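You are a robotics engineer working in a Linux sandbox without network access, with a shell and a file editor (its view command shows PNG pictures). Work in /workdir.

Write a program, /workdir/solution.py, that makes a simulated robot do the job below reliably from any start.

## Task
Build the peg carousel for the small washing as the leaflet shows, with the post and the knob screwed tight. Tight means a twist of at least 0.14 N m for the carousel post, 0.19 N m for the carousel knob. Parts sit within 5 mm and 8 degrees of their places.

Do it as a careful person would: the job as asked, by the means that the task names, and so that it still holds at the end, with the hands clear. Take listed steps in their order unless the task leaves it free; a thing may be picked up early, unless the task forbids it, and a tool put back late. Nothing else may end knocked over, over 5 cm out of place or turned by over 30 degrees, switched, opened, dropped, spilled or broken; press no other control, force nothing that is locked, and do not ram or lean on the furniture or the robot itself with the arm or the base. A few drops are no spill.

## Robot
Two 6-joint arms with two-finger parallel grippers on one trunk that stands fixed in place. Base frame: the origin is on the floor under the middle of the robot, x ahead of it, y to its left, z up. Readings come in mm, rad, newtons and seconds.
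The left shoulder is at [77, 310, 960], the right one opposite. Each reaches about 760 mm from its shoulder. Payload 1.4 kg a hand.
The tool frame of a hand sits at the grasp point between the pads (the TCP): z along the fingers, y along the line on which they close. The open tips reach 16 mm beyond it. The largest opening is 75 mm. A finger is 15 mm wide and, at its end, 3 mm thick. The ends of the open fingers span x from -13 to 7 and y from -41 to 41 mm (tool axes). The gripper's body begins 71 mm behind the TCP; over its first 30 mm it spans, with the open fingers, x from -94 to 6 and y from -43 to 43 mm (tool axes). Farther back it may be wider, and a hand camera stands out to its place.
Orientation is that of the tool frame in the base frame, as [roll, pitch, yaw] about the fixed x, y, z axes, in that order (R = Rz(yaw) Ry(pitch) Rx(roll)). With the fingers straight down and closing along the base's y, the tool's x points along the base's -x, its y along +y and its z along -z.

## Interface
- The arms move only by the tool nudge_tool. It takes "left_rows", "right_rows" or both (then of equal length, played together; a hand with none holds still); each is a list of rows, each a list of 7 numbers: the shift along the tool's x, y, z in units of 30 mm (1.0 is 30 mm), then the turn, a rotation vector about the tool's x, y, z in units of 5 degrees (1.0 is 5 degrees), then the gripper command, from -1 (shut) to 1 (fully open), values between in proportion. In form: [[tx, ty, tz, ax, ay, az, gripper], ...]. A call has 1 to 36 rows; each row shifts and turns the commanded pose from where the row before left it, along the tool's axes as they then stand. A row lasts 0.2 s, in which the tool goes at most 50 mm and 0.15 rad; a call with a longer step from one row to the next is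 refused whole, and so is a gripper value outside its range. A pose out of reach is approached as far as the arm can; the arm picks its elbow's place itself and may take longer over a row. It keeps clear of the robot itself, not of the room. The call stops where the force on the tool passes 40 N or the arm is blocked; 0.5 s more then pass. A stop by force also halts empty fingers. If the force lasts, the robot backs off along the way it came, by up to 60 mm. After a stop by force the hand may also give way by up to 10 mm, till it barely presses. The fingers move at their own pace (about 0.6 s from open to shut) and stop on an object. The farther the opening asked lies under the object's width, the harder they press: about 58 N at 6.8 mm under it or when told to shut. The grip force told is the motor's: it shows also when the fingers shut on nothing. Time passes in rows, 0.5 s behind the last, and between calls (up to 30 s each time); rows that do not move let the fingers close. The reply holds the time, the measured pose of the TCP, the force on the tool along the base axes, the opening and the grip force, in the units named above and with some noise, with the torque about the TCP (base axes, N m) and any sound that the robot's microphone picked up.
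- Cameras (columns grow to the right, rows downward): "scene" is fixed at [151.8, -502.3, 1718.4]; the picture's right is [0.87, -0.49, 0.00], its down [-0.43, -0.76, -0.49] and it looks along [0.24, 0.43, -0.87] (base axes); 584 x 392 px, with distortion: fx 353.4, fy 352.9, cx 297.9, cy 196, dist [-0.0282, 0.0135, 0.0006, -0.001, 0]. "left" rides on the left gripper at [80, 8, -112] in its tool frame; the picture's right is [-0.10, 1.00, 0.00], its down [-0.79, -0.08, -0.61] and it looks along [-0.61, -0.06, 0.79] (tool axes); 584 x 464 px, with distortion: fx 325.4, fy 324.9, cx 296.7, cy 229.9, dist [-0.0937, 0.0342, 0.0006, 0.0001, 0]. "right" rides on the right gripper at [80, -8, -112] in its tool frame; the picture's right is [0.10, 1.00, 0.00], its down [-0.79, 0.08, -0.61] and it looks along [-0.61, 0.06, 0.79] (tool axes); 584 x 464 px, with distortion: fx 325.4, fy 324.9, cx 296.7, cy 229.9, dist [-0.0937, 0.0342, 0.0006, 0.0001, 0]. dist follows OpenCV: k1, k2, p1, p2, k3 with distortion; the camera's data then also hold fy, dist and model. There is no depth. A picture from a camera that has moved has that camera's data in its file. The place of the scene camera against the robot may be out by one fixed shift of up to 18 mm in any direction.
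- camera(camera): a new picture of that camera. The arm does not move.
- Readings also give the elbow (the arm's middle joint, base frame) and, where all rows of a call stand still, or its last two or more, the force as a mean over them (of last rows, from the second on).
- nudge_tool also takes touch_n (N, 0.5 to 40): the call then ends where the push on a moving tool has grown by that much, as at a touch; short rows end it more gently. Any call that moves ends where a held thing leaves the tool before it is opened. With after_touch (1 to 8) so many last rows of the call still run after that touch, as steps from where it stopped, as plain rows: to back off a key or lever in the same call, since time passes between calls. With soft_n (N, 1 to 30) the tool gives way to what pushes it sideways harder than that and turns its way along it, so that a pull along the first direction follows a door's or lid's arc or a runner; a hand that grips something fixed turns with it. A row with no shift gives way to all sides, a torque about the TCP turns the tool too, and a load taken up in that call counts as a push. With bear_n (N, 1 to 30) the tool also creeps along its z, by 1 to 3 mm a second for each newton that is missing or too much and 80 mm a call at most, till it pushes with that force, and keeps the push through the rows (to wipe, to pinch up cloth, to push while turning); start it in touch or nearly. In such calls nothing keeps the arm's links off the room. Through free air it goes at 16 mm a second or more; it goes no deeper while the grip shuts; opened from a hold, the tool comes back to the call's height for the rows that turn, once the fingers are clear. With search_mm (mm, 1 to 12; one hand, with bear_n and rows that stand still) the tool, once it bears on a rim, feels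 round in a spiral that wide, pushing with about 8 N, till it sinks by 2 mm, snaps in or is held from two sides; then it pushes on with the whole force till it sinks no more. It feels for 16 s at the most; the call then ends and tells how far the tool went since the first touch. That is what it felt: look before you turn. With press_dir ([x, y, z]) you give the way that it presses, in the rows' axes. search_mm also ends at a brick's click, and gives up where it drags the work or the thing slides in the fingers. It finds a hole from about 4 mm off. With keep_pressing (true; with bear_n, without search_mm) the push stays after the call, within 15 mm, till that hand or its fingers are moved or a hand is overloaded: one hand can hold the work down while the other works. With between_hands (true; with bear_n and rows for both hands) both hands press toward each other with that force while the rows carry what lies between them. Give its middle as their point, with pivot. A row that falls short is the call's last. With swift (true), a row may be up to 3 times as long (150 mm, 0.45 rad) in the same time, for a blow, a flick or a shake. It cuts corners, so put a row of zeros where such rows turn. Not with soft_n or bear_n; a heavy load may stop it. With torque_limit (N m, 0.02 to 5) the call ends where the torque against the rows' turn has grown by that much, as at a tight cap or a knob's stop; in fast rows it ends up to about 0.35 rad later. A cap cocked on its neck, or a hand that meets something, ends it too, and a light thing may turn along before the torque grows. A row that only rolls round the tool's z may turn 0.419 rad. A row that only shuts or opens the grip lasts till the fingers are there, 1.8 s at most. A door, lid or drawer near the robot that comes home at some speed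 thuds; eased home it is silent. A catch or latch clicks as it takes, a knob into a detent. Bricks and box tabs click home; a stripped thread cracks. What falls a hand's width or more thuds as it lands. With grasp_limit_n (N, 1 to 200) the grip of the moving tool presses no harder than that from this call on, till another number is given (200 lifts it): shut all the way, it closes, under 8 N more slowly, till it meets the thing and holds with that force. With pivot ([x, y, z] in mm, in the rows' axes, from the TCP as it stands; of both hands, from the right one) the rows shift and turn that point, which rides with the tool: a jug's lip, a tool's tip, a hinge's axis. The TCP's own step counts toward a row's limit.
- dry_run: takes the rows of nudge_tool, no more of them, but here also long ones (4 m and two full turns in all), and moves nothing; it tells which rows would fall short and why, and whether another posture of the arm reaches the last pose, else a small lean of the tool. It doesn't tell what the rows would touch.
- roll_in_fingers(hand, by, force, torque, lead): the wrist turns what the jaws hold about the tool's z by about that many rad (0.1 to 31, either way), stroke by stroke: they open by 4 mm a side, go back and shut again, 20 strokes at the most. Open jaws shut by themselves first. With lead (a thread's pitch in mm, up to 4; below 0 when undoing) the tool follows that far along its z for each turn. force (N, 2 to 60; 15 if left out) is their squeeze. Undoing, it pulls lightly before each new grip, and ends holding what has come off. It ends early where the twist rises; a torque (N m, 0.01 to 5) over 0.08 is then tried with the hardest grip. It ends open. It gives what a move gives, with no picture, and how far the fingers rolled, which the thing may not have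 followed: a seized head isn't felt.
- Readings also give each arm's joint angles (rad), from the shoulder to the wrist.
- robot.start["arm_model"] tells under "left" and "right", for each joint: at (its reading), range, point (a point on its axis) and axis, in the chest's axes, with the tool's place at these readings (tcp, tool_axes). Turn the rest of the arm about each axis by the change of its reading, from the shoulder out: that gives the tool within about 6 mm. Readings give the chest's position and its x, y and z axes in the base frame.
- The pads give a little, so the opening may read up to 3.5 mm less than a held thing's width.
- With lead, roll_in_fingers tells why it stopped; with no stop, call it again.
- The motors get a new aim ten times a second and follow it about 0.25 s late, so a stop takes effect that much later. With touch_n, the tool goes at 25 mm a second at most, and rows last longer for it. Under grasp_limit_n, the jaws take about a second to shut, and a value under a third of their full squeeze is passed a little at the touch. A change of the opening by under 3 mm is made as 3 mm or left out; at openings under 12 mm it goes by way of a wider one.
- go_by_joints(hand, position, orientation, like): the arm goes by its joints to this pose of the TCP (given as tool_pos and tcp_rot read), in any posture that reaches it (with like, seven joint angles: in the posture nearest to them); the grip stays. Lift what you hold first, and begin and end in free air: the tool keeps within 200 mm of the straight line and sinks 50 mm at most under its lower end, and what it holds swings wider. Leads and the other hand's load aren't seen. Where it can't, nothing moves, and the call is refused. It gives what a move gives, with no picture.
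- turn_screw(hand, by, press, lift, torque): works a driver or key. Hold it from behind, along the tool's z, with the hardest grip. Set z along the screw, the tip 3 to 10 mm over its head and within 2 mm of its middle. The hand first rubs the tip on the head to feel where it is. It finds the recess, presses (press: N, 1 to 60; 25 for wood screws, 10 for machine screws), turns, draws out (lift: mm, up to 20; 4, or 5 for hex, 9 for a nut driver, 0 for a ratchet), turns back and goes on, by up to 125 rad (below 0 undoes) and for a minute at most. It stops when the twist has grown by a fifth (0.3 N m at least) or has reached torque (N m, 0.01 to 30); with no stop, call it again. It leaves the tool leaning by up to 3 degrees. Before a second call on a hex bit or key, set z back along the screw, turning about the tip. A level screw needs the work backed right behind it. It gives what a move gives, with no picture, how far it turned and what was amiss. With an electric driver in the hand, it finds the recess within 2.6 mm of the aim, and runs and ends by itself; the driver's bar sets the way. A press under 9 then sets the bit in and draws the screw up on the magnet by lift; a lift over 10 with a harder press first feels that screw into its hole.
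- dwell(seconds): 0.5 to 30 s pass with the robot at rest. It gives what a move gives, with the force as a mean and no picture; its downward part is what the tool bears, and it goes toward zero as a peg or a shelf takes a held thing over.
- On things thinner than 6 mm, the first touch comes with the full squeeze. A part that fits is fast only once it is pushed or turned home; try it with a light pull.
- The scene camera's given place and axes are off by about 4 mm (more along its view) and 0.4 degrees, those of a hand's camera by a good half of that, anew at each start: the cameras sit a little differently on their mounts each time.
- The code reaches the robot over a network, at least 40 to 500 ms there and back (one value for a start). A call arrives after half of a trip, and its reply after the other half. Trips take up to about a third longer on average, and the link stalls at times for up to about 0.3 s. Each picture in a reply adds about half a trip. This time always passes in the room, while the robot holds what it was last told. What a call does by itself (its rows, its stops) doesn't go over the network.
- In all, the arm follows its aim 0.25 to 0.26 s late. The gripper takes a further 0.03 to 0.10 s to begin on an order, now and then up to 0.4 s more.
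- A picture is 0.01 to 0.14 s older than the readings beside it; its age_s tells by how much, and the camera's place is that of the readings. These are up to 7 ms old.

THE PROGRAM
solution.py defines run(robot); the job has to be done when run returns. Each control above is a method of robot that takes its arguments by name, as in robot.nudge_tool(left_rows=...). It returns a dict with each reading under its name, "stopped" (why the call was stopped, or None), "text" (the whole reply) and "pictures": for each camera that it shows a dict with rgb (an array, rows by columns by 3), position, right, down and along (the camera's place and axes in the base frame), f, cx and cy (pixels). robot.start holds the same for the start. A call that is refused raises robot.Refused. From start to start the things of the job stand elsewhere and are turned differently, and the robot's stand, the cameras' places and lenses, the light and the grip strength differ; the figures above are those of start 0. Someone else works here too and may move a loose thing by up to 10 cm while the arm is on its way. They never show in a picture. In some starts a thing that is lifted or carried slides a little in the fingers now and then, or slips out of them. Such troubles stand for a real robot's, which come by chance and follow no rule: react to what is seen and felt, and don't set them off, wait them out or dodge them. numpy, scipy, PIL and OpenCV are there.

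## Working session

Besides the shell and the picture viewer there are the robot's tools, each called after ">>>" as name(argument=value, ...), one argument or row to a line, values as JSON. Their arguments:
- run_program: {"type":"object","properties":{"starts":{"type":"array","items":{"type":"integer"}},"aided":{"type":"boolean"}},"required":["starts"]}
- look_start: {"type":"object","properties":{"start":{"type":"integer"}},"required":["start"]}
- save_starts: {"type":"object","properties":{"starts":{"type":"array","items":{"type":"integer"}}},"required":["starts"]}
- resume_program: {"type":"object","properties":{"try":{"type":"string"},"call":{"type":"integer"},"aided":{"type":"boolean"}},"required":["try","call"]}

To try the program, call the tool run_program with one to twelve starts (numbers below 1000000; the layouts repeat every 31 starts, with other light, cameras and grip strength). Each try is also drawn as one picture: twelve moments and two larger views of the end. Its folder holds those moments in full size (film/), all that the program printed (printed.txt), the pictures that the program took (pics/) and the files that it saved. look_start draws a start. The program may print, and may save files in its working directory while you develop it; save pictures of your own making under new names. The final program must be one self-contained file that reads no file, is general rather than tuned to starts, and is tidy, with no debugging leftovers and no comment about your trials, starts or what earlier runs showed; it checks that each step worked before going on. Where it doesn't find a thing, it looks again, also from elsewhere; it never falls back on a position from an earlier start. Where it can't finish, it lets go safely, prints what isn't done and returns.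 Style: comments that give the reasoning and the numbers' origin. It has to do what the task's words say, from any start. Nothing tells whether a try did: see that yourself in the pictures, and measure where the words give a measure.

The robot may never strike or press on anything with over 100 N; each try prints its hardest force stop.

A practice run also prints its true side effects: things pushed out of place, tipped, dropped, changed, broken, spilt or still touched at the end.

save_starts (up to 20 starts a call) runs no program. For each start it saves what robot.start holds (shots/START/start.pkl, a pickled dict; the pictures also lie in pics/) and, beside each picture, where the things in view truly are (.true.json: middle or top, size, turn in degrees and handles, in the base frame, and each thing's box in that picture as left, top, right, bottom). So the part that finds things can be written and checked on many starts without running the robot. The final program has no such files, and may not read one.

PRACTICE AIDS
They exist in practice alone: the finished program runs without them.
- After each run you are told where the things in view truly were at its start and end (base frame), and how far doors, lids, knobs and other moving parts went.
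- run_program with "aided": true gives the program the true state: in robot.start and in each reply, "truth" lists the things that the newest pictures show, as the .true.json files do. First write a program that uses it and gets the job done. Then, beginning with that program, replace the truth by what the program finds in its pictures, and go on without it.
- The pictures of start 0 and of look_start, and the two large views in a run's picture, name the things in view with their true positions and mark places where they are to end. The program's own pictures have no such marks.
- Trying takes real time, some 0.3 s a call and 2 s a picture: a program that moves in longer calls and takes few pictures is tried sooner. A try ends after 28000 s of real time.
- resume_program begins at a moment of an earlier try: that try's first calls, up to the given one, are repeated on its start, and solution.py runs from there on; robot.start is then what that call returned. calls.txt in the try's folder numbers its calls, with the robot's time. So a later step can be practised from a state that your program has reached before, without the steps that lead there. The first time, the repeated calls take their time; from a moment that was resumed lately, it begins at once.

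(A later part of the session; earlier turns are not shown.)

View /workdir/v/a.png

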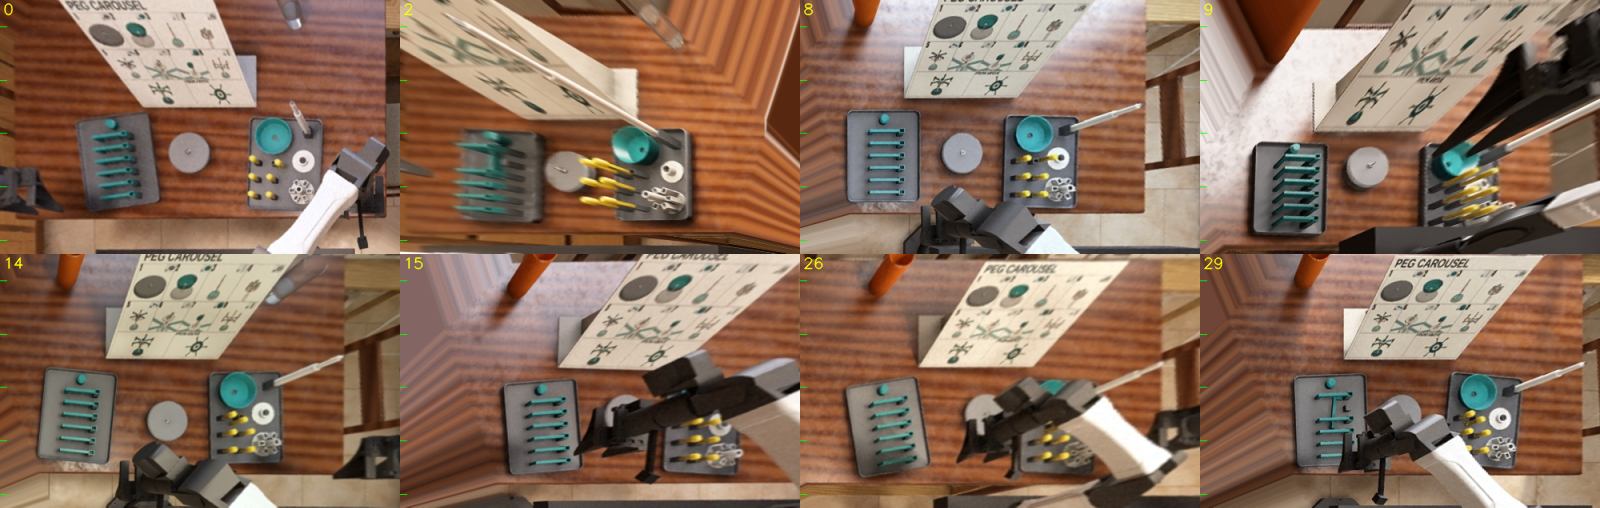

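```bash
cd /workdir/dev; wc -l src/*.py *.py; cat src/a_geometry.py
```

```text
   193 src/a_geometry.py
   237 src/b_shapes.py
   223 src/c_picture.py
   258 src/d_world.py
   263 src/e_hands.py
   185 src/f_moves.py
   132 src/g_job.py
     3 build.py
    35 bundle.py
    54 bundle2.py
    37 dl.py
     8 ed.py
    24 errfit.py
    42 ex.py
    46 feas.py
    13 fing.py
    30 fing2.py
    20 fitgeo.py
    46 geo.py
    90 hz.py
    43 kin.py
    15 ov.py
  1491 prog.py
    15 sheet.py
     8 t1.py
    22 t2.py
    13 t3.py
    15 util.py
   156 vis.py
  3717 total
"""Builds the peg carousel in the leaflet's order: dish, post, hub, arms, clamp disc, knob, pegs.

The fits leave 0.5 to 0.8 mm a side, while the hands lie some millimetres and degrees from where
they are read. So the edges of the parts' known shapes are fitted to every picture of the hand
cameras, and one Kalman filter holds the places of all parts together with the errors of both arms.
Lengths are in mm; angles are in degrees where a name or a comment doesn't say rad.
"""
import itertools

import cv2
import numpy as np
from scipy.sparse.csgraph import dijkstra
from scipy.spatial import ConvexHull
from scipy.spatial.distance import cdist
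from scipy.spatial.transform import Rotation


class Trouble(Exception):
    """A step did not work out."""


class NoWay(Trouble):
    """A pose can't be reached by a clear way; nothing has moved."""


# ------------------------------------------------------------------------------------- poses

UP = np.array([0.0, 0.0, 1.0])
DEG = np.pi / 180


def rot(v):
    return cv2.Rodrigues(np.array(v, float))[0]


def rotvec(R):
    return Rotation.from_matrix(R).as_rotvec()


def pose(R=np.eye(3), p=(0, 0, 0)):
    T = np.eye(4)
    T[:3, :3], T[:3, 3] = R, p
    return T


def at(x=0, y=0, z=0, yaw=0):
    return pose(rot(UP * yaw * DEG), (x, y, z))


def turn(x=0, y=0, z=0):
    return pose(rot(np.array([x, y, z]) * DEG))


def inv(T):
    return pose(T[:3, :3].T, -T[:3, :3].T @ T[:3, 3])


def apply(T, points):
    return np.asarray(points, float) @ T[:3, :3].T + T[:3, 3]


def moved(T, shift):
    return pose(T[:3, :3], T[:3, 3] + shift)


def raised(T, height):
    return moved(T, UP * height)


def from_step(d):
    """The pose of a step: three mm and a rotation vector in rad."""
    return pose(rot(d[3:]), d[:3])


def to_step(T):
    return np.r_[T[:3, 3], rotvec(T[:3, :3])]


def skew(v):
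    return np.array([[0, -v[2], v[1]], [v[2], 0, -v[0]], [-v[1], v[0], 0]])


def adjoint(T):
    """Turns a small step in the frame T into the same step in the frame around it."""
    A = np.zeros((6, 6))
    A[:3, :3] = A[3:, 3:] = T[:3, :3]
    A[:3, 3:] = skew(T[:3, 3]) @ T[:3, :3]
    return A


def spread(mm, degrees):
    """The covariance of a step, from its standard deviations along and about the three axes."""
    return np.diag(np.r_[np.ones(3) * mm, np.ones(3) * DEG * degrees] ** 2)


def wrap(angle, period=360):
    return (angle + period / 2) % period - period / 2


def bearing(v):
    return np.arctan2(v[1], v[0]) / DEG


def yaw_of(T):
    return bearing(T[:3, 0])


def tilt_of(T):
    return np.arccos(np.clip(T[2, 2], -1, 1)) / DEG


def apart(A, B):
    """The level distance of two poses."""
    return float(np.hypot(*(A[:2, 3] - B[:2, 3])))


def upright(T):
    return at(*T[:3, 3], yaw_of(T))


def pointing(heading, pitch=0, lean=0):
    """A tool that points down with its camera looking along heading, pitched ahead and leant aside."""
    return turn(z=heading) @ turn(y=-pitch) @ turn(x=lean) @ pose(np.diag([-1.0, 1, -1]))


def between(A, B, mm=30, degrees=6):
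    """The poses on the straight way from A to B, without A."""
    shift, spin = B[:3, 3] - A[:3, 3], rotvec(A[:3, :3].T @ B[:3, :3])
    n = int(max(1, np.ceil(np.linalg.norm(shift) / mm), np.ceil(np.linalg.norm(spin) / DEG / degrees)))
    return [pose(A[:3, :3] @ rot(spin * i / n), A[:3, 3] + shift * i / n) for i in range(1, n + 1)]


# -------------------------------------------------------------------------------- kinematics
# The lengths and ranges are those of robot.start["arm_model"], the same for both arms. The joints
# are counted here as heading, shoulder, elbow, wrist pitch, wrist yaw and roll, in rad.

BASES = {"left": np.array([60.0, 300, 960]), "right": np.array([60.0, -300, 960])}
SHOULDER_OUT, UPPER_ARM, FOREARM, WRIST_LINK, ELBOW_ZERO = 20.0, 264.0, 252.24, 74.0, 0.2401
WRIST_TO_TCP = np.array([44.0, 0, 166.3])
JOINT_LOW = np.array([-2.5, -1.52, 0.49, -1.52, -1.52, -2.04])  # the elbow is not driven straighter than 0.49
JOINT_HIGH = np.array([2.5, 2.04, 3.03, 1.52, 1.52, 2.04])


def joints_for(side, T):
    """The joint angles for a tool pose, or for an array of them; the elbow comes out straight where out of reach."""
    wx, wy, wz = np.moveaxis(T[..., :3, 3] - T[..., :3, :3] @ WRIST_TO_TCP - BASES[side], -1, 0)
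    heading = np.arctan2(wy, wx)
    c, s = np.cos(heading)[..., None], np.sin(heading)[..., None]
    # The tool's three axes along the arm's plane, across it and upward.
    out, across, up = c * T[..., 0, :3] + s * T[..., 1, :3], c * T[..., 1, :3] - s * T[..., 0, :3], T[..., 2, :3]
    link = np.arctan2(out[..., 2], up[..., 2]) % (2 * np.pi)
    r, z = np.hypot(wx, wy) - SHOULDER_OUT - WRIST_LINK * np.sin(link), wz - WRIST_LINK * np.cos(link)
    bend = np.arccos(np.clip((r * r + z * z - UPPER_ARM ** 2 - FOREARM ** 2) / (2 * UPPER_ARM * FOREARM), -1, 1))
    shoulder = np.arctan2(r, z) - np.arctan2(FOREARM * np.sin(bend), UPPER_ARM + FOREARM * np.cos(bend))
    yaw_axis = np.cos(link)[..., None] * out - np.sin(link)[..., None] * up
    return np.stack([heading, shoulder, bend + ELBOW_ZERO, link - shoulder - bend - ELBOW_ZERO,
                     np.arcsin(np.clip(across[..., 2], -1, 1)), np.arctan2(yaw_axis[..., 1], yaw_axis[..., 0])], -1)


def chain(side, q):
    """The tool pose, a point on each joint's axis and the axes."""
    c, s = np.cos(q[0]), np.sin(q[0])
    out, left = np.array([c, s, 0]), np.array([-s, c, 0])
    link = q[1] + q[2] + q[3]

    def along(angle):
        return np.sin(angle) * out + np.cos(angle) * UP

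    shoulder = BASES[side] + SHOULDER_OUT * out
    elbow = shoulder + UPPER_ARM * along(q[1])
    pitch = elbow + FOREARM * along(q[1] + q[2] - ELBOW_ZERO)
    wrist = pitch + WRIST_LINK * along(link)
    yaw_axis = along(link + np.pi / 2)
    z = np.cos(q[4]) * along(link) + np.sin(q[4]) * left
    y = np.cos(q[4]) * left - np.sin(q[4]) * along(link)
    c, s = np.cos(q[5]), np.sin(q[5])
    R = np.array([c * yaw_axis - s * y, c * y + s * yaw_axis, z]).T
    return (pose(R, wrist + R @ WRIST_TO_TCP), np.array([BASES[side], shoulder, elbow, pitch, wrist, wrist]),
            np.array([UP, left, left, left, -yaw_axis, -z]))


def joint_room(q):
    """How far (rad) the joint nearest to its end is from it; below 0 the pose can't be reached."""
    return np.minimum(q - JOINT_LOW, JOINT_HIGH - q).min(-1)


def weight_torques(T, points, axes):
    """The joints' torques (N m) from rough link masses (kg); the filter scales them to the sag."""
    centres = np.array([(points[1] + points[2]) / 2, (points[2] + points[3]) / 2, (points[3] + points[4]) / 2,
                        points[4], apply(T, (-35, 0, -85))])
    carried = np.triu(np.ones((6, 6)))[:, 1:] * [1.2, 1.0, 0.45, 0.35, 0.7]
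    lever = carried @ centres - carried.sum(1)[:, None] * points
    return 9.81e-3 * (lever[:, 0] * axes[:, 1] - lever[:, 1] * axes[:, 0])
```

```bash
cd /workdir/dev; cat src/b_shapes.py
```

```text
# ------------------------------------------------------------------------------------ shapes

class Shape:
    """A rigid body of boxes and turned profiles, with the edges that a camera sees of it."""

    def __init__(self, colour=None, spacing=2.5):
        self.colour, self.spacing = colour, spacing
        self.points, self.tangents = np.zeros((0, 3)), np.zeros((0, 3))
        self.corners = np.zeros((0, 3))  # they enclose the body
        self.core = np.zeros((0, 3))  # points within it, which show its colour from any side
        self.boxes, self.hulls, self.cones = [], [], np.zeros((0, 4))

    def line(self, a, b, T=np.eye(4)):
        a, b = apply(T, [a, b])
        length = np.linalg.norm(b - a)
        n = max(2, round(length / self.spacing))
        end = min(1.2 / length, 0.3)  # corners are blurred, so the samples keep away from them
        t = end + (1 - 2 * end) * (np.arange(n) + 0.5) / n
        self.points = np.r_[self.points, a + t[:, None] * (b - a)]
        self.tangents = np.r_[self.tangents, np.tile((b - a) / length, (n, 1))]
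        return self

    def rect(self, x0, x1, width, z, T=np.eye(4), sides=range(4)):
        c = [(x0, -width / 2, z), (x1, -width / 2, z), (x1, width / 2, z), (x0, width / 2, z)]
        for i in sides:
            self.line(c[i], c[(i + 1) % 4], T)
        return self

    def uprights(self, xs, width, z0, z1, T=np.eye(4)):
        for x, y in itertools.product(xs, (-width / 2, width / 2)):
            self.line((x, y, z0), (x, y, z1), T)
        return self

    def hull(self, corners, margin=0.0):
        planes = np.unique(ConvexHull(corners).equations.round(6), axis=0)
        self.hulls.append(np.c_[planes[:, :3], margin - planes[:, 3]])
        corners = np.array(corners, float)
        self.corners = np.r_[self.corners, corners + 2 * margin * np.sign(corners - corners.mean(0))]
        return self

    def box(self, x0, x1, y0, y1, z0, z1, T=np.eye(4)):
        half = np.array([x1 - x0, y1 - y0, z1 - z0]) / 2
        self.boxes.append((inv(T @ at(x0 + half[0], y0 + half[1], z0 + half[2])), half))
        normals = np.r_[np.eye(3), -np.eye(3)] @ T[:3, :3].T
        self.hulls.append(np.c_[normals, np.array([x1, y1, z1, -x0, -y0, -z0]) + normals @ T[:3, 3]])
        self.corners = np.r_[self.corners, apply(T, list(itertools.product((x0, x1), (y0, y1), (z0, z1))))]
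        return self

    def socket(self, T, length, width, wall, z0, z1, lower_edges=True):
        """Four walls round a hole of that length and width."""
        a, b = length / 2, width / 2
        for s in (-1, 1):
            self.box(*sorted((s * a, s * (a + wall))), -b - wall, b + wall, z0, z1, T)
            self.box(-a, a, *sorted((s * b, s * (b + wall))), z0, z1, T)
        self.rect(-a, a, width, z1, T)
        for z in (z1, z0) if lower_edges else (z1,):
            self.rect(-a - wall, a + wall, width + 2 * wall, z, T)
        return self.uprights((-a - wall, a + wall), width + 2 * wall, z0, z1, T)

    def turned(self, profile, faint=()):
        """A body of revolution from (radius, height) corners; faint ones give no edge."""
        for i, (r, z) in enumerate(profile):
            if r > 0 and i not in faint:
                a = np.linspace(0, 2 * np.pi, max(8, round(2 * np.pi * r / self.spacing)), endpoint=False)
                self.points = np.r_[self.points, np.c_[r * np.cos(a), r * np.sin(a), z + 0 * a]]
                self.tangents = np.r_[self.tangents, np.c_[-np.sin(a), np.cos(a), 0 * a]]
            a = np.arange(8) * np.pi / 4
            self.corners = np.r_[self.corners, np.c_[1.09 * r * np.cos(a), 1.09 * r * np.sin(a), z + 0 * a]]
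        self.cones = np.r_[self.cones, np.c_[profile[:-1], profile[1:]]]
        return self

    def cored(self, *segments):
        """Adds core points along lines, or round circles given as (radius, height)."""
        for s in segments:
            if np.ndim(s) == 1:
                a = np.linspace(0, 2 * np.pi, 24, endpoint=False)
                self.core = np.r_[self.core, np.c_[s[0] * np.cos(a), s[0] * np.sin(a), s[1] + 0 * a]]
            else:
                self.core = np.r_[self.core, np.linspace(s[0], s[1], 2 + int(np.linalg.norm(np.subtract(*s)) / 4))]
        return self

    def finished(self):
        """Notes the body's bounds, and a skin of points about 6 mm apart that stands for it when carried."""
        self.low, self.high = self.corners.min(0), self.corners.max(0)
        points = np.concatenate([self.edges(np.array(eye))[0] for eye in ((900, 0, 0), (0, 900, 0))])
        self.skin = points[np.unique(np.floor(points / 6), axis=0, return_index=True)[1]]
        return self

    def edges(self, eye):
        """Points and tangents of all edges, with the outline of round sides as seen from eye."""
        points, tangents = [self.points], [self.tangents]
        distance, direction = max(np.hypot(eye[0], eye[1]), 1e-6), np.arctan2(eye[1], eye[0])
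        for r0, z0, r1, z1 in self.cones[self.cones[:, 3] - self.cones[:, 1] > 2.5]:
            k = (r1 - r0) / (z1 - z0)
            c = (r0 + k * (eye[2] - z0)) / distance
            if abs(c) < 1:
                n = max(2, round((z1 - z0) / self.spacing))
                z = z0 + (z1 - z0) * (np.arange(n) + 0.5) / n
                r = r0 + k * (z - z0)
                for a in direction + np.array([-1, 1]) * np.arccos(c):
                    points.append(np.c_[r * np.cos(a), r * np.sin(a), z])
                    tangents.append(np.tile(np.array([k * np.cos(a), k * np.sin(a), 1]) / np.hypot(k, 1), (n, 1)))
        return np.concatenate(points), np.concatenate(tangents)

    def hides(self, eye, points, slack=0.6):
        """Which points the body hides from eye; a point within slack of its surface stays seen."""
        ray = points - eye
        length = np.linalg.norm(ray, axis=1)
        ray, end = ray / length[:, None], length - slack
        hidden = np.zeros(len(points), bool)
        with np.errstate(all="ignore"):
            for planes in self.hulls:
                rate = ray @ planes[:, :3].T
                t = (planes[:, 3] - 0.03 - planes[:, :3] @ eye) / rate
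                entry, leave = np.where(rate < 0, t, 0).max(1), np.where(rate >= 0, t, 1e9).min(1)
                hidden |= (entry < leave) & (entry < end)
            for r0, z0, r1, z1 in self.cones:
                if z0 == z1:
                    t = (z0 - eye[2]) / ray[:, 2]
                    r = np.hypot(eye[0] + t * ray[:, 0], eye[1] + t * ray[:, 1])
                    hidden |= (t > 0) & (t < end) & (r > min(r0, r1)) & (r < max(r0, r1))
                    continue
                k = (r1 - r0) / (z1 - z0)
                r = r0 + k * (eye[2] - z0)
                a = ray[:, 0] ** 2 + ray[:, 1] ** 2 - (k * ray[:, 2]) ** 2
                b = ray[:, :2] @ eye[:2] - r * k * ray[:, 2]
                root = np.sqrt(b * b - a * (eye[0] ** 2 + eye[1] ** 2 - r * r))
                for t in ((-b - root) / a, (-b + root) / a):
                    z = eye[2] + t * ray[:, 2]
                    hidden |= (t > 0) & (t < end) & (z > min(z0, z1)) & (z < max(z0, z1))
        return hidden

    def distance(self, points):
        """How far each point is from the body; 0 within it."""
        d = np.full(len(points), 1e9)
        for T, half in self.boxes:
            d = np.minimum(d, np.linalg.norm(np.maximum(np.abs(apply(T, points)) - half, 0), axis=1))
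        if len(self.cones):
            p = np.c_[np.hypot(points[:, 0], points[:, 1]), points[:, 2]][:, None] - self.cones[:, :2]
            side = self.cones[:, 2:] - self.cones[:, :2]
            t = np.clip((p * side).sum(2) / (side * side).sum(1), 0, 1)
            with np.errstate(all="ignore"):
                s = p[..., 1] / side[:, 1]
                inside = ((s >= 0) & (s < 1) & (s * side[:, 0] > p[..., 0])).sum(1) % 2 == 1
            d = np.minimum(d, np.where(inside, 0, np.linalg.norm(p - t[..., None] * side, axis=2).min(1)))
        return d


# The kit's measures, taken from close pictures of its parts. Each part's origin is under its middle.
TABLE_Z, TRAY_Z = 755.0, 761.0
SOCKETS = [at(yaw=60 * k) @ at(31) for k in range(6)]  # on the hub
TENON_X, EYE_X = -55.5, 52.8  # along an arm
PEG_HOLDERS = [at(x, y) for y in (-124.2, -62.2, -0.2) for x in (-95, -33)]  # from their tray's middle
POST_HOLDER = at(85, 116)
ARM_RESTS = [at(6, y) for y in range(-134, 87, 44)]


def make_shapes():
    foot = Shape(None, 3.5).turned(
        [(0, 0), (75, 0), (75, 16), (71, 20), (8.5, 20), (8.5, 23.7), (3.1, 23.7), (3.1, 32), (0, 32)], faint=(1,))
    dish = Shape("teal", 3.5).turned([(10, 0), (56, 0), (66, 22), (62.9, 22), (53.9, 3.9), (10, 3.9), (10, 0)], (6,))
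    post = Shape("white").turned([(0, 0), (11, 0), (11, 150), (7, 150), (7, 199), (5, 202), (3, 202), (3, 210), (0, 210)],
                                 faint=(5, 6, 7))
    hub = Shape("white").turned([(7.5, 0), (44, 0), (44, 4), (12, 4), (12, 47.8), (7.5, 47.8), (7.5, 0)], (0, 3, 6))
    for T in SOCKETS:
        hub.socket(T, 16.1, 11.1, 2.65, 4, 25.9, lower_edges=False)
    arm = Shape("teal").box(-63, -48.5, -4.85, 4.85, 0, 34).box(-63, 42.5, -4.85, 4.85, 22.6, 34)
    arm.socket(at(EYE_X), 14.6, 11.6, 2.95, 20.4, 34).rect(-63, 42.5, 9.7, 34, sides=(0, 2, 3))
    arm.rect(-48.5, 42.5, 9.7, 22.6, sides=(0, 2)).rect(-63, -48.5, 9.7, 0)
    arm.uprights([-63], 9.7, 0, 34).uprights([-48.5], 9.7, 0, 22.6)
    disc = Shape("white").turned([(12.7, 0), (41, 0), (41, 3), (18, 3), (18, 13.8), (12.7, 13.8), (12.7, 0)], (6,))
    knob = Shape("teal", 2).turned([(0, 0), (17, 0), (17, 17), (12.1, 21.7), (0, 21.7)])
    peg = Shape("yellow", 2).turned([(0, 50), (10.5, 50), (10.5, 61), (8, 64), (0, 64)], faint=(2,))
    peg.box(-6.5, 6.5, -4.9, 4.9, 0, 50).uprights((-6.5, 6.5), 9.8, 0, 32).rect(-6.5, 6.5, 9.8, 0)
    peg_tray, arm_tray = Shape(None, 3), Shape(None, 3)
    for tray in (peg_tray, arm_tray):
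        for s in (-1, 1):
            tray.box(*sorted((s * 127, s * 134)), -169, 169, -6, 10).box(-134, 134, *sorted((s * 162, s * 169)), -6, 10)
        tray.box(-134, 134, -169, 169, -6, -1)
    for T in PEG_HOLDERS:
        peg_tray.socket(T, 15.2, 11.8, 2.7, 0, 23.8)
    peg_tray.socket(POST_HOLDER, 24.1, 24.1, 2.55, 0, 40)
    for T in ARM_RESTS:
        T = T @ at(EYE_X)
        arm_tray.box(-10, 10, -9.8, 9.8, 0, 20.4, T).rect(-10, 10, 19.6, 20.4, T).uprights((-10, 10), 19.6, 0, 20, T)
    kit = {"foot": foot, "dish": dish.cored((30, 2), (48, 2)), "post": post.cored([(0, 0, 10), (0, 0, 195)]),
           "hub": hub.cored((10, 44), (18, 2)), "arm": arm.cored([(-55, 0, 28), (40, 0, 28)], [(-55, 0, 5), (-55, 0, 20)]),
           "disc": disc.cored((30, 2)), "knob": knob.cored((8, 13)), "peg": peg.cored((4, 57), [(0, 0, 4), (0, 0, 20)]),
           "peg tray": peg_tray, "arm tray": arm_tray}
    return {kind: shape.finished() for kind, shape in kit.items()}


SHAPES = make_shapes()

# A finger's cross-sections as the cameras show them: z, x from, x to and thickness, in tool axes.
FINGER = [(16, -7, 6, 3.5), (0, -20, 6.5, 6), (-12, -32, 7, 7.8), (-30, -55, 7.6, 14), (-47, -100, 8.2, 20.5),
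          (-64, -102, 10, 26)]


def hand_outline(opening):
    """The gripper, a little enlarged, as that which hides things from its own camera."""
    hand = Shape().box(-100, 13, -opening / 2 - 31, opening / 2 + 31, -135, -60)
    for s, (a, b) in itertools.product((-1, 1), zip(FINGER, FINGER[1:])):
        hand.hull([(x, s * (opening / 2 + y), z) for z, x0, x1, thick in (a, b) for x in (x0, x1) for y in (0, thick)], 1.2)
    return hand


def finger_edges(opening):
    """The fingers' straight edges; where they show tells how the camera sits on the hand."""
    fingers = Shape(None, 2.2)
    for s in (-1, 1):
        for a, b in (((6, 3.5, 14), (6.3, 7.3, -9)), ((7.1, 9.05, -17), (8.1, 20.4, -47)), ((6, 0, 15.7), (6, 3, 15.7)),
                     ((-9.7, 0.4, 12), (-29.9, 1.5, -8)), ((5.4, 0.4, 12), (8.3, 1.5, -40))):
            fingers.line(*[(x, s * (opening / 2 + y), z) for x, y, z in (a, b)])
    return fingers


def hand_balls(opening):
    """Balls (x, y, z, radius) that cover the fingers, the gripper's body and the camera on its stalk."""
    balls = []
    table = np.array(FINGER)[::-1]
    for z in (16, 12, 8, 4, 0, -5, -10, -16, -23, -30, -38, -47, -56, -64):
        x0, x1, thick = (np.interp(z, table[:, 0], table[:, k]) for k in (1, 2, 3))
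        for x, y, s in itertools.product(np.linspace(x0, x1, 2 + int((x1 - x0) / (6 - z / 7))), (0, thick), (-1, 1)):
            balls.append((x, s * (opening / 2 + y), z, 0))
    balls = [(x, y, z, max(0, -z / 12)) for x, y, z, _ in balls]  # farther from the tips, more room is left
    balls += [(x, y, z, 15) for x in range(-84, 1, 21) for y in (-33, -11, 11, 33) for z in (-72, -90)]
    balls += [(-44, 0, z, 38) for z in (-105, -135, -165)] + [(x, 0, -114, 15) for x in (-5, 10, 25, 40, 55)]
    return np.array(balls + [(84, 0, -117, 29)])


def link_balls(points, axes):
    """Balls that cover the forearm and the wrist with its yaw motor, in the base frame."""
    forearm = [(*p, 45) for p in np.linspace(points[2], points[3], 6)]
    return np.array(forearm + [(*(points[4] + axes[4] * out), 36) for out in (45, 72)])
```

```bash
cd /workdir/dev; cat src/c_picture.py src/d_world.py
```

```text
# ---------------------------------------------------------------------------------- pictures

class Picture:
    """A picture with its lens model and the measures of edges and colours that the fits need."""
    BINS, PAD = 12, 64

    def __init__(self, data):
        self.rgb = data["rgb"]
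        self.focal, self.centre = np.array([data["f"], data["fy"]]), np.array([data["cx"], data["cy"]])
        self.dist = np.array(data["dist"], float)
        u, _, v = np.linalg.svd(np.array([data["right"], data["down"], data["along"]], float).T)
        self.given = pose(u @ v, data["position"])
        self.pose = self.given
        self.smooth = cv2.GaussianBlur(self.rgb.astype(np.float32), (0, 0), 0.6)
        self.maps = {}

    def pixels(self, X):
        """Where points of the camera's frame show."""
        n = X[..., :2] / np.maximum(X[..., 2:], 1e-3)
        x, y = n[..., 0], n[..., 1]
        r = np.minimum(x * x + y * y, 3)
        k1, k2, p1, p2 = self.dist[:4]
        g = 1 + k1 * r + k2 * r * r
        return self.centre + self.focal * np.stack(
            [x * g + 2 * p1 * x * y + p2 * (r + 2 * x * x), y * g + p1 * (r + 2 * y * y) + 2 * p2 * x * y], -1)

    def project(self, points):
        return self.pixels(apply(inv(self.pose), points))

    def on_level(self, pixels, z):
        """Where the rays through these pixels meet the height z."""
        K = np.array([[self.focal[0], 0, self.centre[0]], [0, self.focal[1], self.centre[1]], [0, 0, 1]])
        n = cv2.undistortPoints(np.array(pixels, float).reshape(-1, 1, 2), K, self.dist).reshape(-1, 2)
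        rays = np.c_[n, np.ones(len(n))] @ self.pose[:3, :3].T
        return self.pose[:3, 3] + rays * ((z - self.pose[2, 3]) / np.minimum(rays[:, 2], -1e-3))[:, None]

    def shows(self, u, margin=4):
        return ((u > margin) & (u < np.array(self.rgb.shape[1::-1]) - 1 - margin)).all(-1)

    @staticmethod
    def sample(image, u):
        u = np.clip(u, -10, 2000).astype(np.float32)
        if u.ndim == 2:
            return Picture.sample(image, u[:, None])[:, 0]
        return cv2.remap(image, u[..., 0], u[..., 1], cv2.INTER_LINEAR, borderMode=cv2.BORDER_REPLICATE)

    def edge_pixels(self, X, tangents):
        """For edge points: the pixel, the normal there, and the pixels that 1 mm of the edge takes up."""
        u = self.pixels(X)
        t = (self.pixels(X + 0.1 * tangents) - u) * 10
        length = np.maximum(np.linalg.norm(t, axis=-1), 1e-9)
        return u, np.stack([-t[..., 1], t[..., 0]], -1) / length[..., None], length

    def pixel_rates(self, X):
        """How the pixels of points move for each mm along the camera's axes."""
        u = self.pixels(X)
        return np.stack([self.pixels(X + 0.01 * e) - u for e in np.eye(3)], -1) * 100

    def find_edges(self, u, normals, reach):
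        """The offset along its normal of the likeliest edge near each pixel, and its contrast."""
        k = int(2 * reach) + 3
        d = np.arange(-k, k + 1) * 0.5
        grid, along = u[:, None] + d[None, :, None] * normals[:, None], normals[:, None, ::-1] * [1, -1]
        colour = sum(self.sample(self.smooth, grid + s * along) for s in (-1, 0, 1)) / 3
        g, d = np.linalg.norm(colour[:, 2:] - colour[:, :-2], axis=2), d[1:-1]
        peak = (g[:, 1:-1] >= g[:, :-2]) & (g[:, 1:-1] > g[:, 2:])
        merit = peak * np.minimum(g[:, 1:-1], 25) * np.exp(-0.5 * (d[1:-1] / (0.6 * reach)) ** 2)
        i, j = np.arange(len(u)), merit.argmax(1) + 1
        a, b, c = g[i, j - 1], g[i, j], g[i, j + 1]
        return d[j] + 0.25 * np.clip((a - c) / np.minimum(a - 2 * b + c, -1e-6), -1, 1), b * (merit.max(1) > 0)

    def edge_maps(self):
        """For each of 12 directions, how much each pixel (padded) looks like an edge with that normal."""
        if "edges" not in self.maps:
            image = cv2.GaussianBlur(self.smooth, (0, 0), 0.9)
            gx, gy = cv2.Sobel(image, -1, 1, 0) / 8, cv2.Sobel(image, -1, 0, 1) / 8
            xx, yy, xy = (gx * gx).sum(2), (gy * gy).sum(2), (gx * gy).sum(2)
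            g, angle = np.sqrt(xx + yy), 0.5 * np.arctan2(2 * xy, xx - yy)
            maps = [g / (g + 6) * np.square(np.square(np.square(np.cos(angle - np.float32(np.pi * k / self.BINS)))))
                    for k in range(self.BINS)]
            self.maps["edges"] = np.stack([np.pad(m, self.PAD) for m in maps])
        return self.maps["edges"]

    def bins(self, normals):
        return np.round(np.arctan2(normals[..., 1], normals[..., 0]) / np.pi * self.BINS).astype(int) % self.BINS

    def shift_scores(self, u, normals, reach):
        """How well these edge pixels match the picture for each shift of up to reach pixels."""
        maps, scores = self.edge_maps(), np.zeros((2 * reach + 1,) * 2, np.float32)
        near = self.shows(u, reach + 1 - self.PAD)
        for k, (x, y) in zip(self.bins(normals[near]), np.round(u[near]).astype(int) + self.PAD):
            scores += maps[k, y - reach:y + reach + 1, x - reach:x + reach + 1]
        return scores / len(u)

    def colour_map(self, colour):
        """0 to 1 for each pixel. The bounds part teal and yellow from the brown wood and the grey trays."""
        if colour not in self.maps:
            r, g, b = cv2.split(self.smooth + 4)
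            if colour == "teal":
                level = np.minimum((g - r) / g - 0.10, (b - r) / g - 0.04) * 12
            elif colour == "yellow":
                level = np.minimum((g - b) / g - 0.33, g / r - 0.66) * 12
            else:
                level = np.minimum(np.minimum(b, g) / r - 0.6, r / g - 0.85) * 12 * (g > 70)
            self.maps[colour] = np.clip(level, 0, 1)
        return self.maps[colour]


def unhidden(X, bodies):
    """The indices of the points X (camera frame) that none of the bodies (shape, pose there) hides."""
    keep = np.arange(len(X))
    for shape, T in bodies:
        corners = apply(T, shape.corners)
        if not len(keep) or not len(corners) or corners[:, 2].max() < 0:
            continue
        near = np.arange(len(keep))
        if corners[:, 2].min() > 5:
            box, x = corners[:, :2] / corners[:, 2:], X[keep, :2] / X[keep, 2:]
            near = np.flatnonzero((x > box.min(0)).all(1) & (x < box.max(0)).all(1))
        if len(near):
            back = inv(T)
            keep = np.delete(keep, near[shape.hides(back[:3, 3], apply(back, X[keep[near]]))])
    return keep


def seen_edges(picture, shape, T, others):
    """The edge points and tangents (in its own frame) that show of a shape at T in the camera's frame."""
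    points, tangents = shape.edges(inv(T)[:3, 3])
    X = apply(T, points)
    u, _, length = picture.edge_pixels(X, tangents @ T[:3, :3].T)
    keep = np.flatnonzero((X[:, 2] > 20) & picture.shows(u) & (length * X[:, 2] > 0.25 * picture.focal[0]))
    keep = keep[unhidden(X[keep], [(shape, T)] + others)]
    return points[keep], tangents[keep]


def colour_share(picture, shape, T, others):
    """The share of a shape's unhidden core that shows its colour; 1 where that can't be told."""
    X = apply(T, shape.core)
    X = X[(X[:, 2] > 20) & picture.shows(picture.pixels(X))]
    X = X[unhidden(X, others)]
    return float(picture.sample(picture.colour_map(shape.colour), picture.pixels(X)).mean()) if len(X) > 3 else 1.0


class Fit:
    """The pose of a shape against the camera that best joins its edges with a guess and its covariance.

    step is the change from the guess, in the shape's axes. info and pull are the edges' own normal
    equations for that step, and quality is the share of the edges that were found where they belong.
    """
    EDGE_SIGMA = 0.7  # px; an edge point scatters by 0.3 px, but neighbours err alike

    def __init__(self, picture, shape, guess, cov, others):
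        self.picture, self.shape, self.guess, self.others = picture, shape, guess, others
        self.root = np.linalg.cholesky(cov + spread(1e-3, 1e-3))
        self.step, self.quality, self.colour = np.zeros(6), 0.0, 0.0
        self.points, self.tangents = seen_edges(picture, shape, guess, others)
        self.count = len(self.points)
        if self.count < 12:
            return
        trials = [self.refine(step, reaches) for step, reaches in self.starts()]
        self.step = max(trials, key=lambda t: t[0] - 0.002 * np.sum(np.linalg.solve(self.root, t[1]) ** 2))[1]
        self.points, self.tangents = seen_edges(picture, shape, self.pose(), others)
        self.count = len(self.points)
        if self.count >= 12:
            self.quality, self.step, self.info, self.pull = self.refine(self.step, (2, 1.5))
            self.colour = colour_share(picture, shape, self.pose(), others)

    def pose(self, step=None):
        return self.guess @ from_step(self.step if step is None else step)

    def rates(self, T, points):
        """How the pixels of points move with a step of the shape: n by 2 by 6."""
        J = self.picture.pixel_rates(apply(T, points)) @ T[:3, :3]
        return np.concatenate([J, np.cross(points[:, None], J)], 2)

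    def starts(self):
        """Steps to refine from: a search over shifts in the picture and over the largest other motions."""
        every = slice(None, None, 1 + len(self.points) // 150)
        points, tangents = self.points[every], self.tangents[every]
        G = self.rates(self.guess, points) @ self.root
        shift = G.mean(0)
        rest = (G - shift).reshape(-1, 6)
        sizes, modes = np.linalg.eigh(rest.T @ rest / len(points))
        sizes = np.sqrt(np.maximum(sizes, 0))
        shift_cov = shift @ shift.T + 0.25 * np.eye(2)
        reach = int(min(3.5 * np.sqrt(np.linalg.eigvalsh(shift_cov)[1]) + 1, 45))
        if reach < 4 and sizes[-1] < 0.8:
            return [(np.zeros(6), (3, 2))]
        grids = [np.linspace(-2, 2, 1 + 2 * min(int(size * 0.8), most)) if size > 1.25 else [0]
                 for size, most in zip(sizes[:-4:-1], (4, 2, 1))]
        offsets = np.stack(np.meshgrid(*[np.arange(-reach, reach + 1)] * 2), -1)
        found = []
        for weights in itertools.product(*grids):
            z = modes[:, :-4:-1] @ weights
            z -= shift.T @ np.linalg.solve(shift_cov, shift @ z)
            T = self.pose(self.root @ z)
            u, normals, _ = self.picture.edge_pixels(apply(T, points), tangents @ T[:3, :3].T)
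            scores = self.picture.shift_scores(u, normals, reach)
            scores -= 0.003 * (((offsets @ np.linalg.inv(shift_cov)) * offsets).sum(-1) + z @ z)
            best = np.unravel_index(scores.argmax(), scores.shape)
            found.append((scores[best], self.root @ (z + shift.T @ np.linalg.solve(shift_cov, offsets[best]))))
        found.sort(key=lambda f: -f[0])
        return [(step, (4, 3, 3, 2, 2) if sizes[-1] > 1 else (3, 2, 2)) for _, step in found[:3]]

    def refine(self, step, reaches):
        for reach in reaches:
            T = self.pose(step)
            u, normals, length = self.picture.edge_pixels(apply(T, self.points), self.tangents @ T[:3, :3].T)
            offset, contrast = self.picture.find_edges(u, normals, reach)
            J = np.einsum("nk,nkj->nj", normals, self.rates(T, self.points))
            J[:, :3] = J[:, :3] @ rot(step[3:]).T
            room = np.minimum(length * self.shape.spacing / 3, 1)  # samples closer than 3 px tell the same
            trust = room * np.clip((contrast - 2) / 14, 0, 1) * self.picture.shows(u) / self.EDGE_SIGMA ** 2
            target, miss = offset + J @ step, offset
            for _ in range(3):
                weight = trust / (1 + (3 * miss / reach) ** 2) ** 2
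                info, pull = J.T @ (J * weight[:, None]), J.T @ (weight * target)
                step = self.root @ np.linalg.solve(np.eye(6) + self.root.T @ info @ self.root, self.root.T @ pull)
                miss = target - J @ step
        quality = np.sum(room * np.clip((contrast - 2) / 6, 0, 1) * np.exp(-miss ** 2)) / room.sum()
        return float(quality), step, info, pull


# -------------------------------------------------------------------------------- the filter

class Thing:
    """A part or a tray. T is its pose in the base frame, or in the tool frame of the hand that holds it."""

    def __init__(self, kind, T, index):
        self.kind, self.shape, self.T, self.index = kind, SHAPES[kind], T, index
        self.holder = None
        self.fitted = False  # it is on the carousel
        self.sight = None  # what the newest picture showed of it: True, False (it isn't there) or None


class World:
    """An error-state Kalman filter over the poses of all things and the errors of both arms.

    An arm's errors are: an offset of each joint, a shift of its base, the sag of each joint under the
    arm's weight, the seat of its camera, some play in each joint that fades as the arm moves on, and
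    the noise of the newest reading.
    """
    OFFSET, SHIFT, SAG, SEAT, PLAY, NOISE = (slice(*s) for s in itertools.pairwise((0, 6, 9, 15, 21, 27, 33)))
    PLAY_SIGMA = np.array([0.1, 0.1, 0.12, 0.15, 0.2, 0.25]) * DEG
    NOISE_SIGMA = np.r_[[0.3] * 3, [0.06 * DEG] * 3]
    # The task gives 2 to 6 degrees at the hand (mostly from the wrist), and 2 mm and 0.25 degrees for a camera.
    PRIOR = np.r_[np.array([0.7, 1, 1.3, 3, 2.5, 2.5]) * DEG, [9] * 3, 1e-5, 0.003, 0.003, 0.01, 0.01, 0.01,
                  [2.2] * 3, [0.25 * DEG] * 3, PLAY_SIGMA, NOISE_SIGMA]

    def __init__(self, mounts, joints):
        self.mounts, self.joints = mounts, dict(joints)
        self.index = {side: np.arange(33) + 33 * k for k, side in enumerate(BASES)}
        self.errors = {side: np.zeros(33) for side in BASES}
        self.cov = np.diag(np.tile(self.PRIOR, 2) ** 2)
        self.things = []

    # The arms

    def fading(self, side, q):
        return np.exp(-np.abs(q - self.joints[side]).sum() / 0.8)

    def bent(self, side, q, torques):
        e = self.errors[side]
        return e[self.OFFSET] + e[self.SAG] * torques + e[self.PLAY] * self.fading(side, q)

    def true_chain(self, side, q):
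        """chain() as the arm truly stands when its joints read q."""
        T, points, axes = chain(side, q + self.bent(side, q, weight_torques(*chain(side, q))))
        shift = self.errors[side][self.SHIFT]
        return moved(T, shift), points + shift, axes

    def tool(self, side):
        return self.true_chain(side, self.joints[side])[0] @ from_step(self.errors[side][self.NOISE])

    def joints_for(self, side, T):
        """What the joints have to read for the tool to be truly at T."""
        true = joints_for(side, moved(T, -self.errors[side][self.SHIFT]))
        torques = weight_torques(*chain(side, true))
        return true - self.bent(side, true - self.bent(side, true, torques), torques)

    def rough_joints(self, side, T):
        e = self.errors[side]
        return joints_for(side, at(*-e[self.SHIFT]) @ T) - e[self.OFFSET]

    def joint_room(self, side, q):
        """The commands end at the joints' read range, and the stops are where the joints truly are."""
        return np.minimum(joint_room(q), joint_room(q + self.errors[side][self.OFFSET] * [0, 0, 0, 1, 1, 1]))

    def follow(self, side, q):
        """Takes a new reading of the joints."""
        for part, keep, sigma in ((self.PLAY, self.fading(side, q), self.PLAY_SIGMA), (self.NOISE, 0, self.NOISE_SIGMA)):
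            index = self.index[side][part]
            self.errors[side][part] *= keep
            self.cov[index] *= keep
            self.cov[:, index] *= keep
            self.cov[index, index] += (1 - keep ** 2) * sigma ** 2
        self.joints[side] = q

    def tool_rates(self, side):
        """The step of the tool, in its own axes, for a change of the state."""
        q = self.joints[side]
        T, points, axes = self.true_chain(side, q)
        back = T[:3, :3].T
        J = np.r_[back @ np.cross(axes, T[:3, 3] - points).T, back @ axes.T]
        rates = np.zeros((6, len(self.cov)))
        rates[:, self.index[side]] = np.c_[J, np.r_[back, np.zeros((3, 3))], J * weight_torques(*chain(side, q)),
                                           np.zeros((6, 6)), J, np.eye(6)]
        return rates

    def mount(self, side):
        return self.mounts[side] @ from_step(self.errors[side][self.SEAT])

    # The things

    def all(self, kind, **state):
        return [t for t in self.things if t.kind == kind and all(getattr(t, k) == v for k, v in state.items())]

    def one(self, kind):
        return next(iter(self.all(kind)), None)

    def place(self, thing):
        return self.tool(thing.holder) @ thing.T if thing.holder else thing.T

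    def unit(self, index):
        return np.eye(len(self.cov))[index]

    def place_rates(self, thing):
        rates = self.unit(thing.index)
        return rates + adjoint(inv(thing.T)) @ self.tool_rates(thing.holder) if thing.holder else rates

    def redefine(self, thing, T, rates, noise, holder=None):
        """Gives a thing a new pose whose error is rates times the state's error, plus noise."""
        row = rates @ self.cov
        own = row @ rates.T + noise
        self.cov[thing.index], self.cov[:, thing.index] = row, row.T
        self.cov[np.ix_(thing.index, thing.index)] = own
        thing.T, thing.holder = T, holder

    def add(self, kind, T, noise):
        thing = Thing(kind, T, np.arange(6) + len(self.cov))
        self.cov = np.pad(self.cov, (0, 6))
        self.things.append(thing)
        self.reset(thing, T, noise)
        return thing

    def reset(self, thing, T, noise):
        self.redefine(thing, T, np.zeros((6, len(self.cov))), noise)

    def seat(self, thing, parent, T, noise):
        """The thing now lies at T in its parent's frame."""
        self.redefine(thing, self.place(parent) @ T, adjoint(inv(T)) @ self.place_rates(parent), noise)

    def take(self, thing, side, noise):
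        T = inv(self.tool(side)) @ self.place(thing)
        self.redefine(thing, T, self.place_rates(thing) - adjoint(inv(T)) @ self.tool_rates(side), noise, side)

    def leave(self, thing, noise):
        self.redefine(thing, self.place(thing), self.place_rates(thing), noise)

    def loosen(self, things, noise, frame=None, motion=np.eye(4)):
        """The things have moved as one body, by a motion with that noise, both in the given frame."""
        frame = things[0].T if frame is None else frame
        rates = np.zeros((len(self.cov), 6))
        for thing in things:
            thing.T = frame @ motion @ inv(frame) @ thing.T
            rates[thing.index] = adjoint(inv(thing.T) @ frame)
        self.cov += rates @ noise @ rates.T

    def update(self, rates, info, pull):
        """Takes in a measurement of rates times the state, given by its normal equations."""
        across = self.cov @ rates.T
        gain = across @ np.linalg.inv(np.eye(len(info)) + info @ rates @ across)
        change = gain @ pull
        self.cov -= gain @ info @ across.T
        self.cov = (self.cov + self.cov.T) / 2
        for side in BASES:
            self.errors[side] += change[self.index[side]]
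        for thing in self.things:
            thing.T = thing.T @ from_step(change[thing.index])

    def measure(self, rates, values, sigmas):
        info = np.diag(1 / np.square(np.ones(len(rates)) * sigmas))
        self.update(np.array(rates), info, info @ values)

    # Pictures

    def in_camera(self, side, thing):
        """A thing's pose in a hand camera's frame and its rates; the tool frame itself for no thing."""
        mount = self.mount(side)
        if thing is None:
            T, rates = inv(mount), np.zeros((6, len(self.cov)))
        elif thing.holder == side:
            T, rates = inv(mount) @ thing.T, self.unit(thing.index)
        else:
            T = inv(self.tool(side) @ mount) @ self.place(thing)
            rates = self.place_rates(thing) - adjoint(inv(mount @ T)) @ self.tool_rates(side)
        return T, rates - adjoint(inv(T)) @ self.unit(self.index[side][self.SEAT])

    def bodies(self, side, openings, but=None):
        """All that may hide something from a hand's camera, with the poses in that camera's frame."""
        back = inv(self.tool(side) @ self.mount(side))
        return ([(cached(hand_outline, round(openings[s])), back @ self.tool(s)) for s in BASES]
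                + [(t.shape, back @ self.place(t)) for t in self.things if t is not but])

    def fit(self, picture, side, thing, others, extra=0, shape=None):
        T, rates = self.in_camera(side, thing)
        fit = Fit(picture, shape or thing.shape, T, rates @ self.cov @ rates.T + extra, others)
        fit.state_rates = rates
        return fit

    def see(self, picture, side, openings, focus=()):
        """Fits what a hand camera's picture shows, the largest first, as that narrows the search for the rest."""
        for thing in self.things:
            thing.sight = None
            if thing.holder:
                self.loosen([thing], spread(0.1, 0.15), thing.T @ inv(thing.T))
        if openings[side] > 40:
            fit = self.fit(picture, side, None, [], shape=finger_edges(openings[side]))
            if fit.quality > 0.55:
                self.accept(fit)
        sizes = {}
        for thing in self.things:
            T = self.in_camera(side, thing)[0]
            points = seen_edges(picture, thing.shape, T, self.bodies(side, openings, thing))[0]
            if len(points) >= 12:
                sizes[thing] = np.sum(thing.shape.spacing / apply(T, points)[:, 2])
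        order = sorted(sizes, key=sizes.get, reverse=True)
        for thing in order[:8] + [t for t in order[8:] if t in focus or t.holder]:
            others = self.bodies(side, openings, thing)
            fit = self.fit(picture, side, thing, others)
            if fit.count >= 12 and fit.quality < 0.55 and (thing in focus or thing.holder):
                fit = self.fit_wider(picture, side, thing, others) or fit
            if fit.count >= 12:
                thing.sight = fit.quality > 0.55
                if thing.sight:
                    self.accept(fit)
        picture.pose = self.tool(side) @ self.mount(side)

    def carousel(self):
        return self.all("foot") + [t for t in self.things if t.fitted]

    def fit_wider(self, picture, side, thing, others):
        """Looks for a thing as if it had slid in the fingers or been pushed on the table; None if that isn't so."""
        if thing.holder:
            group, frame, noise = [thing], np.eye(4), spread(5, 4)
        elif thing in self.carousel():
            group, frame, noise = self.carousel(), self.one("foot").T, spread([7, 7, 0], 0)
        else:
            group, frame, noise = [thing], at(*thing.T[:3, 3]), spread([7, 7, 0], [0, 0, 7])
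        A = adjoint(inv(thing.T) @ frame)
        if self.fit(picture, side, thing, others, A @ noise @ A.T).quality < 0.6:
            return None
        self.loosen(group, noise, frame)
        return self.fit(picture, side, thing, others)

    def shaken(self, mm):
        """The carousel was touched and may have slid that far."""
        self.loosen(self.carousel(), spread([mm, mm, 0], 0), self.one("foot").T)

    def accept(self, fit):
        """Takes in a fit, but with no more weight than the shapes' own accuracy of about 0.15 mm deserves."""
        centre = fit.points.mean(0)
        size = 2 * np.sqrt(((fit.points - centre) ** 2).sum(1).mean())
        ray = centre - inv(fit.guess)[:3, 3]
        floor = spread(0.08, 0.15 / size / DEG)
        floor[:3, :3] += np.outer(ray, ray) * (0.15 / size) ** 2
        A = adjoint(at(*centre))
        damping = np.linalg.inv(np.eye(6) + fit.info @ A @ floor @ A.T)
        self.update(fit.state_rates, damping @ fit.info, damping @ fit.pull)


CACHE = {}


def cached(function, *arguments):
    key = (function, arguments)
    if key not in CACHE:
        CACHE[key] = function(*arguments)
    return CACHE[key]
```

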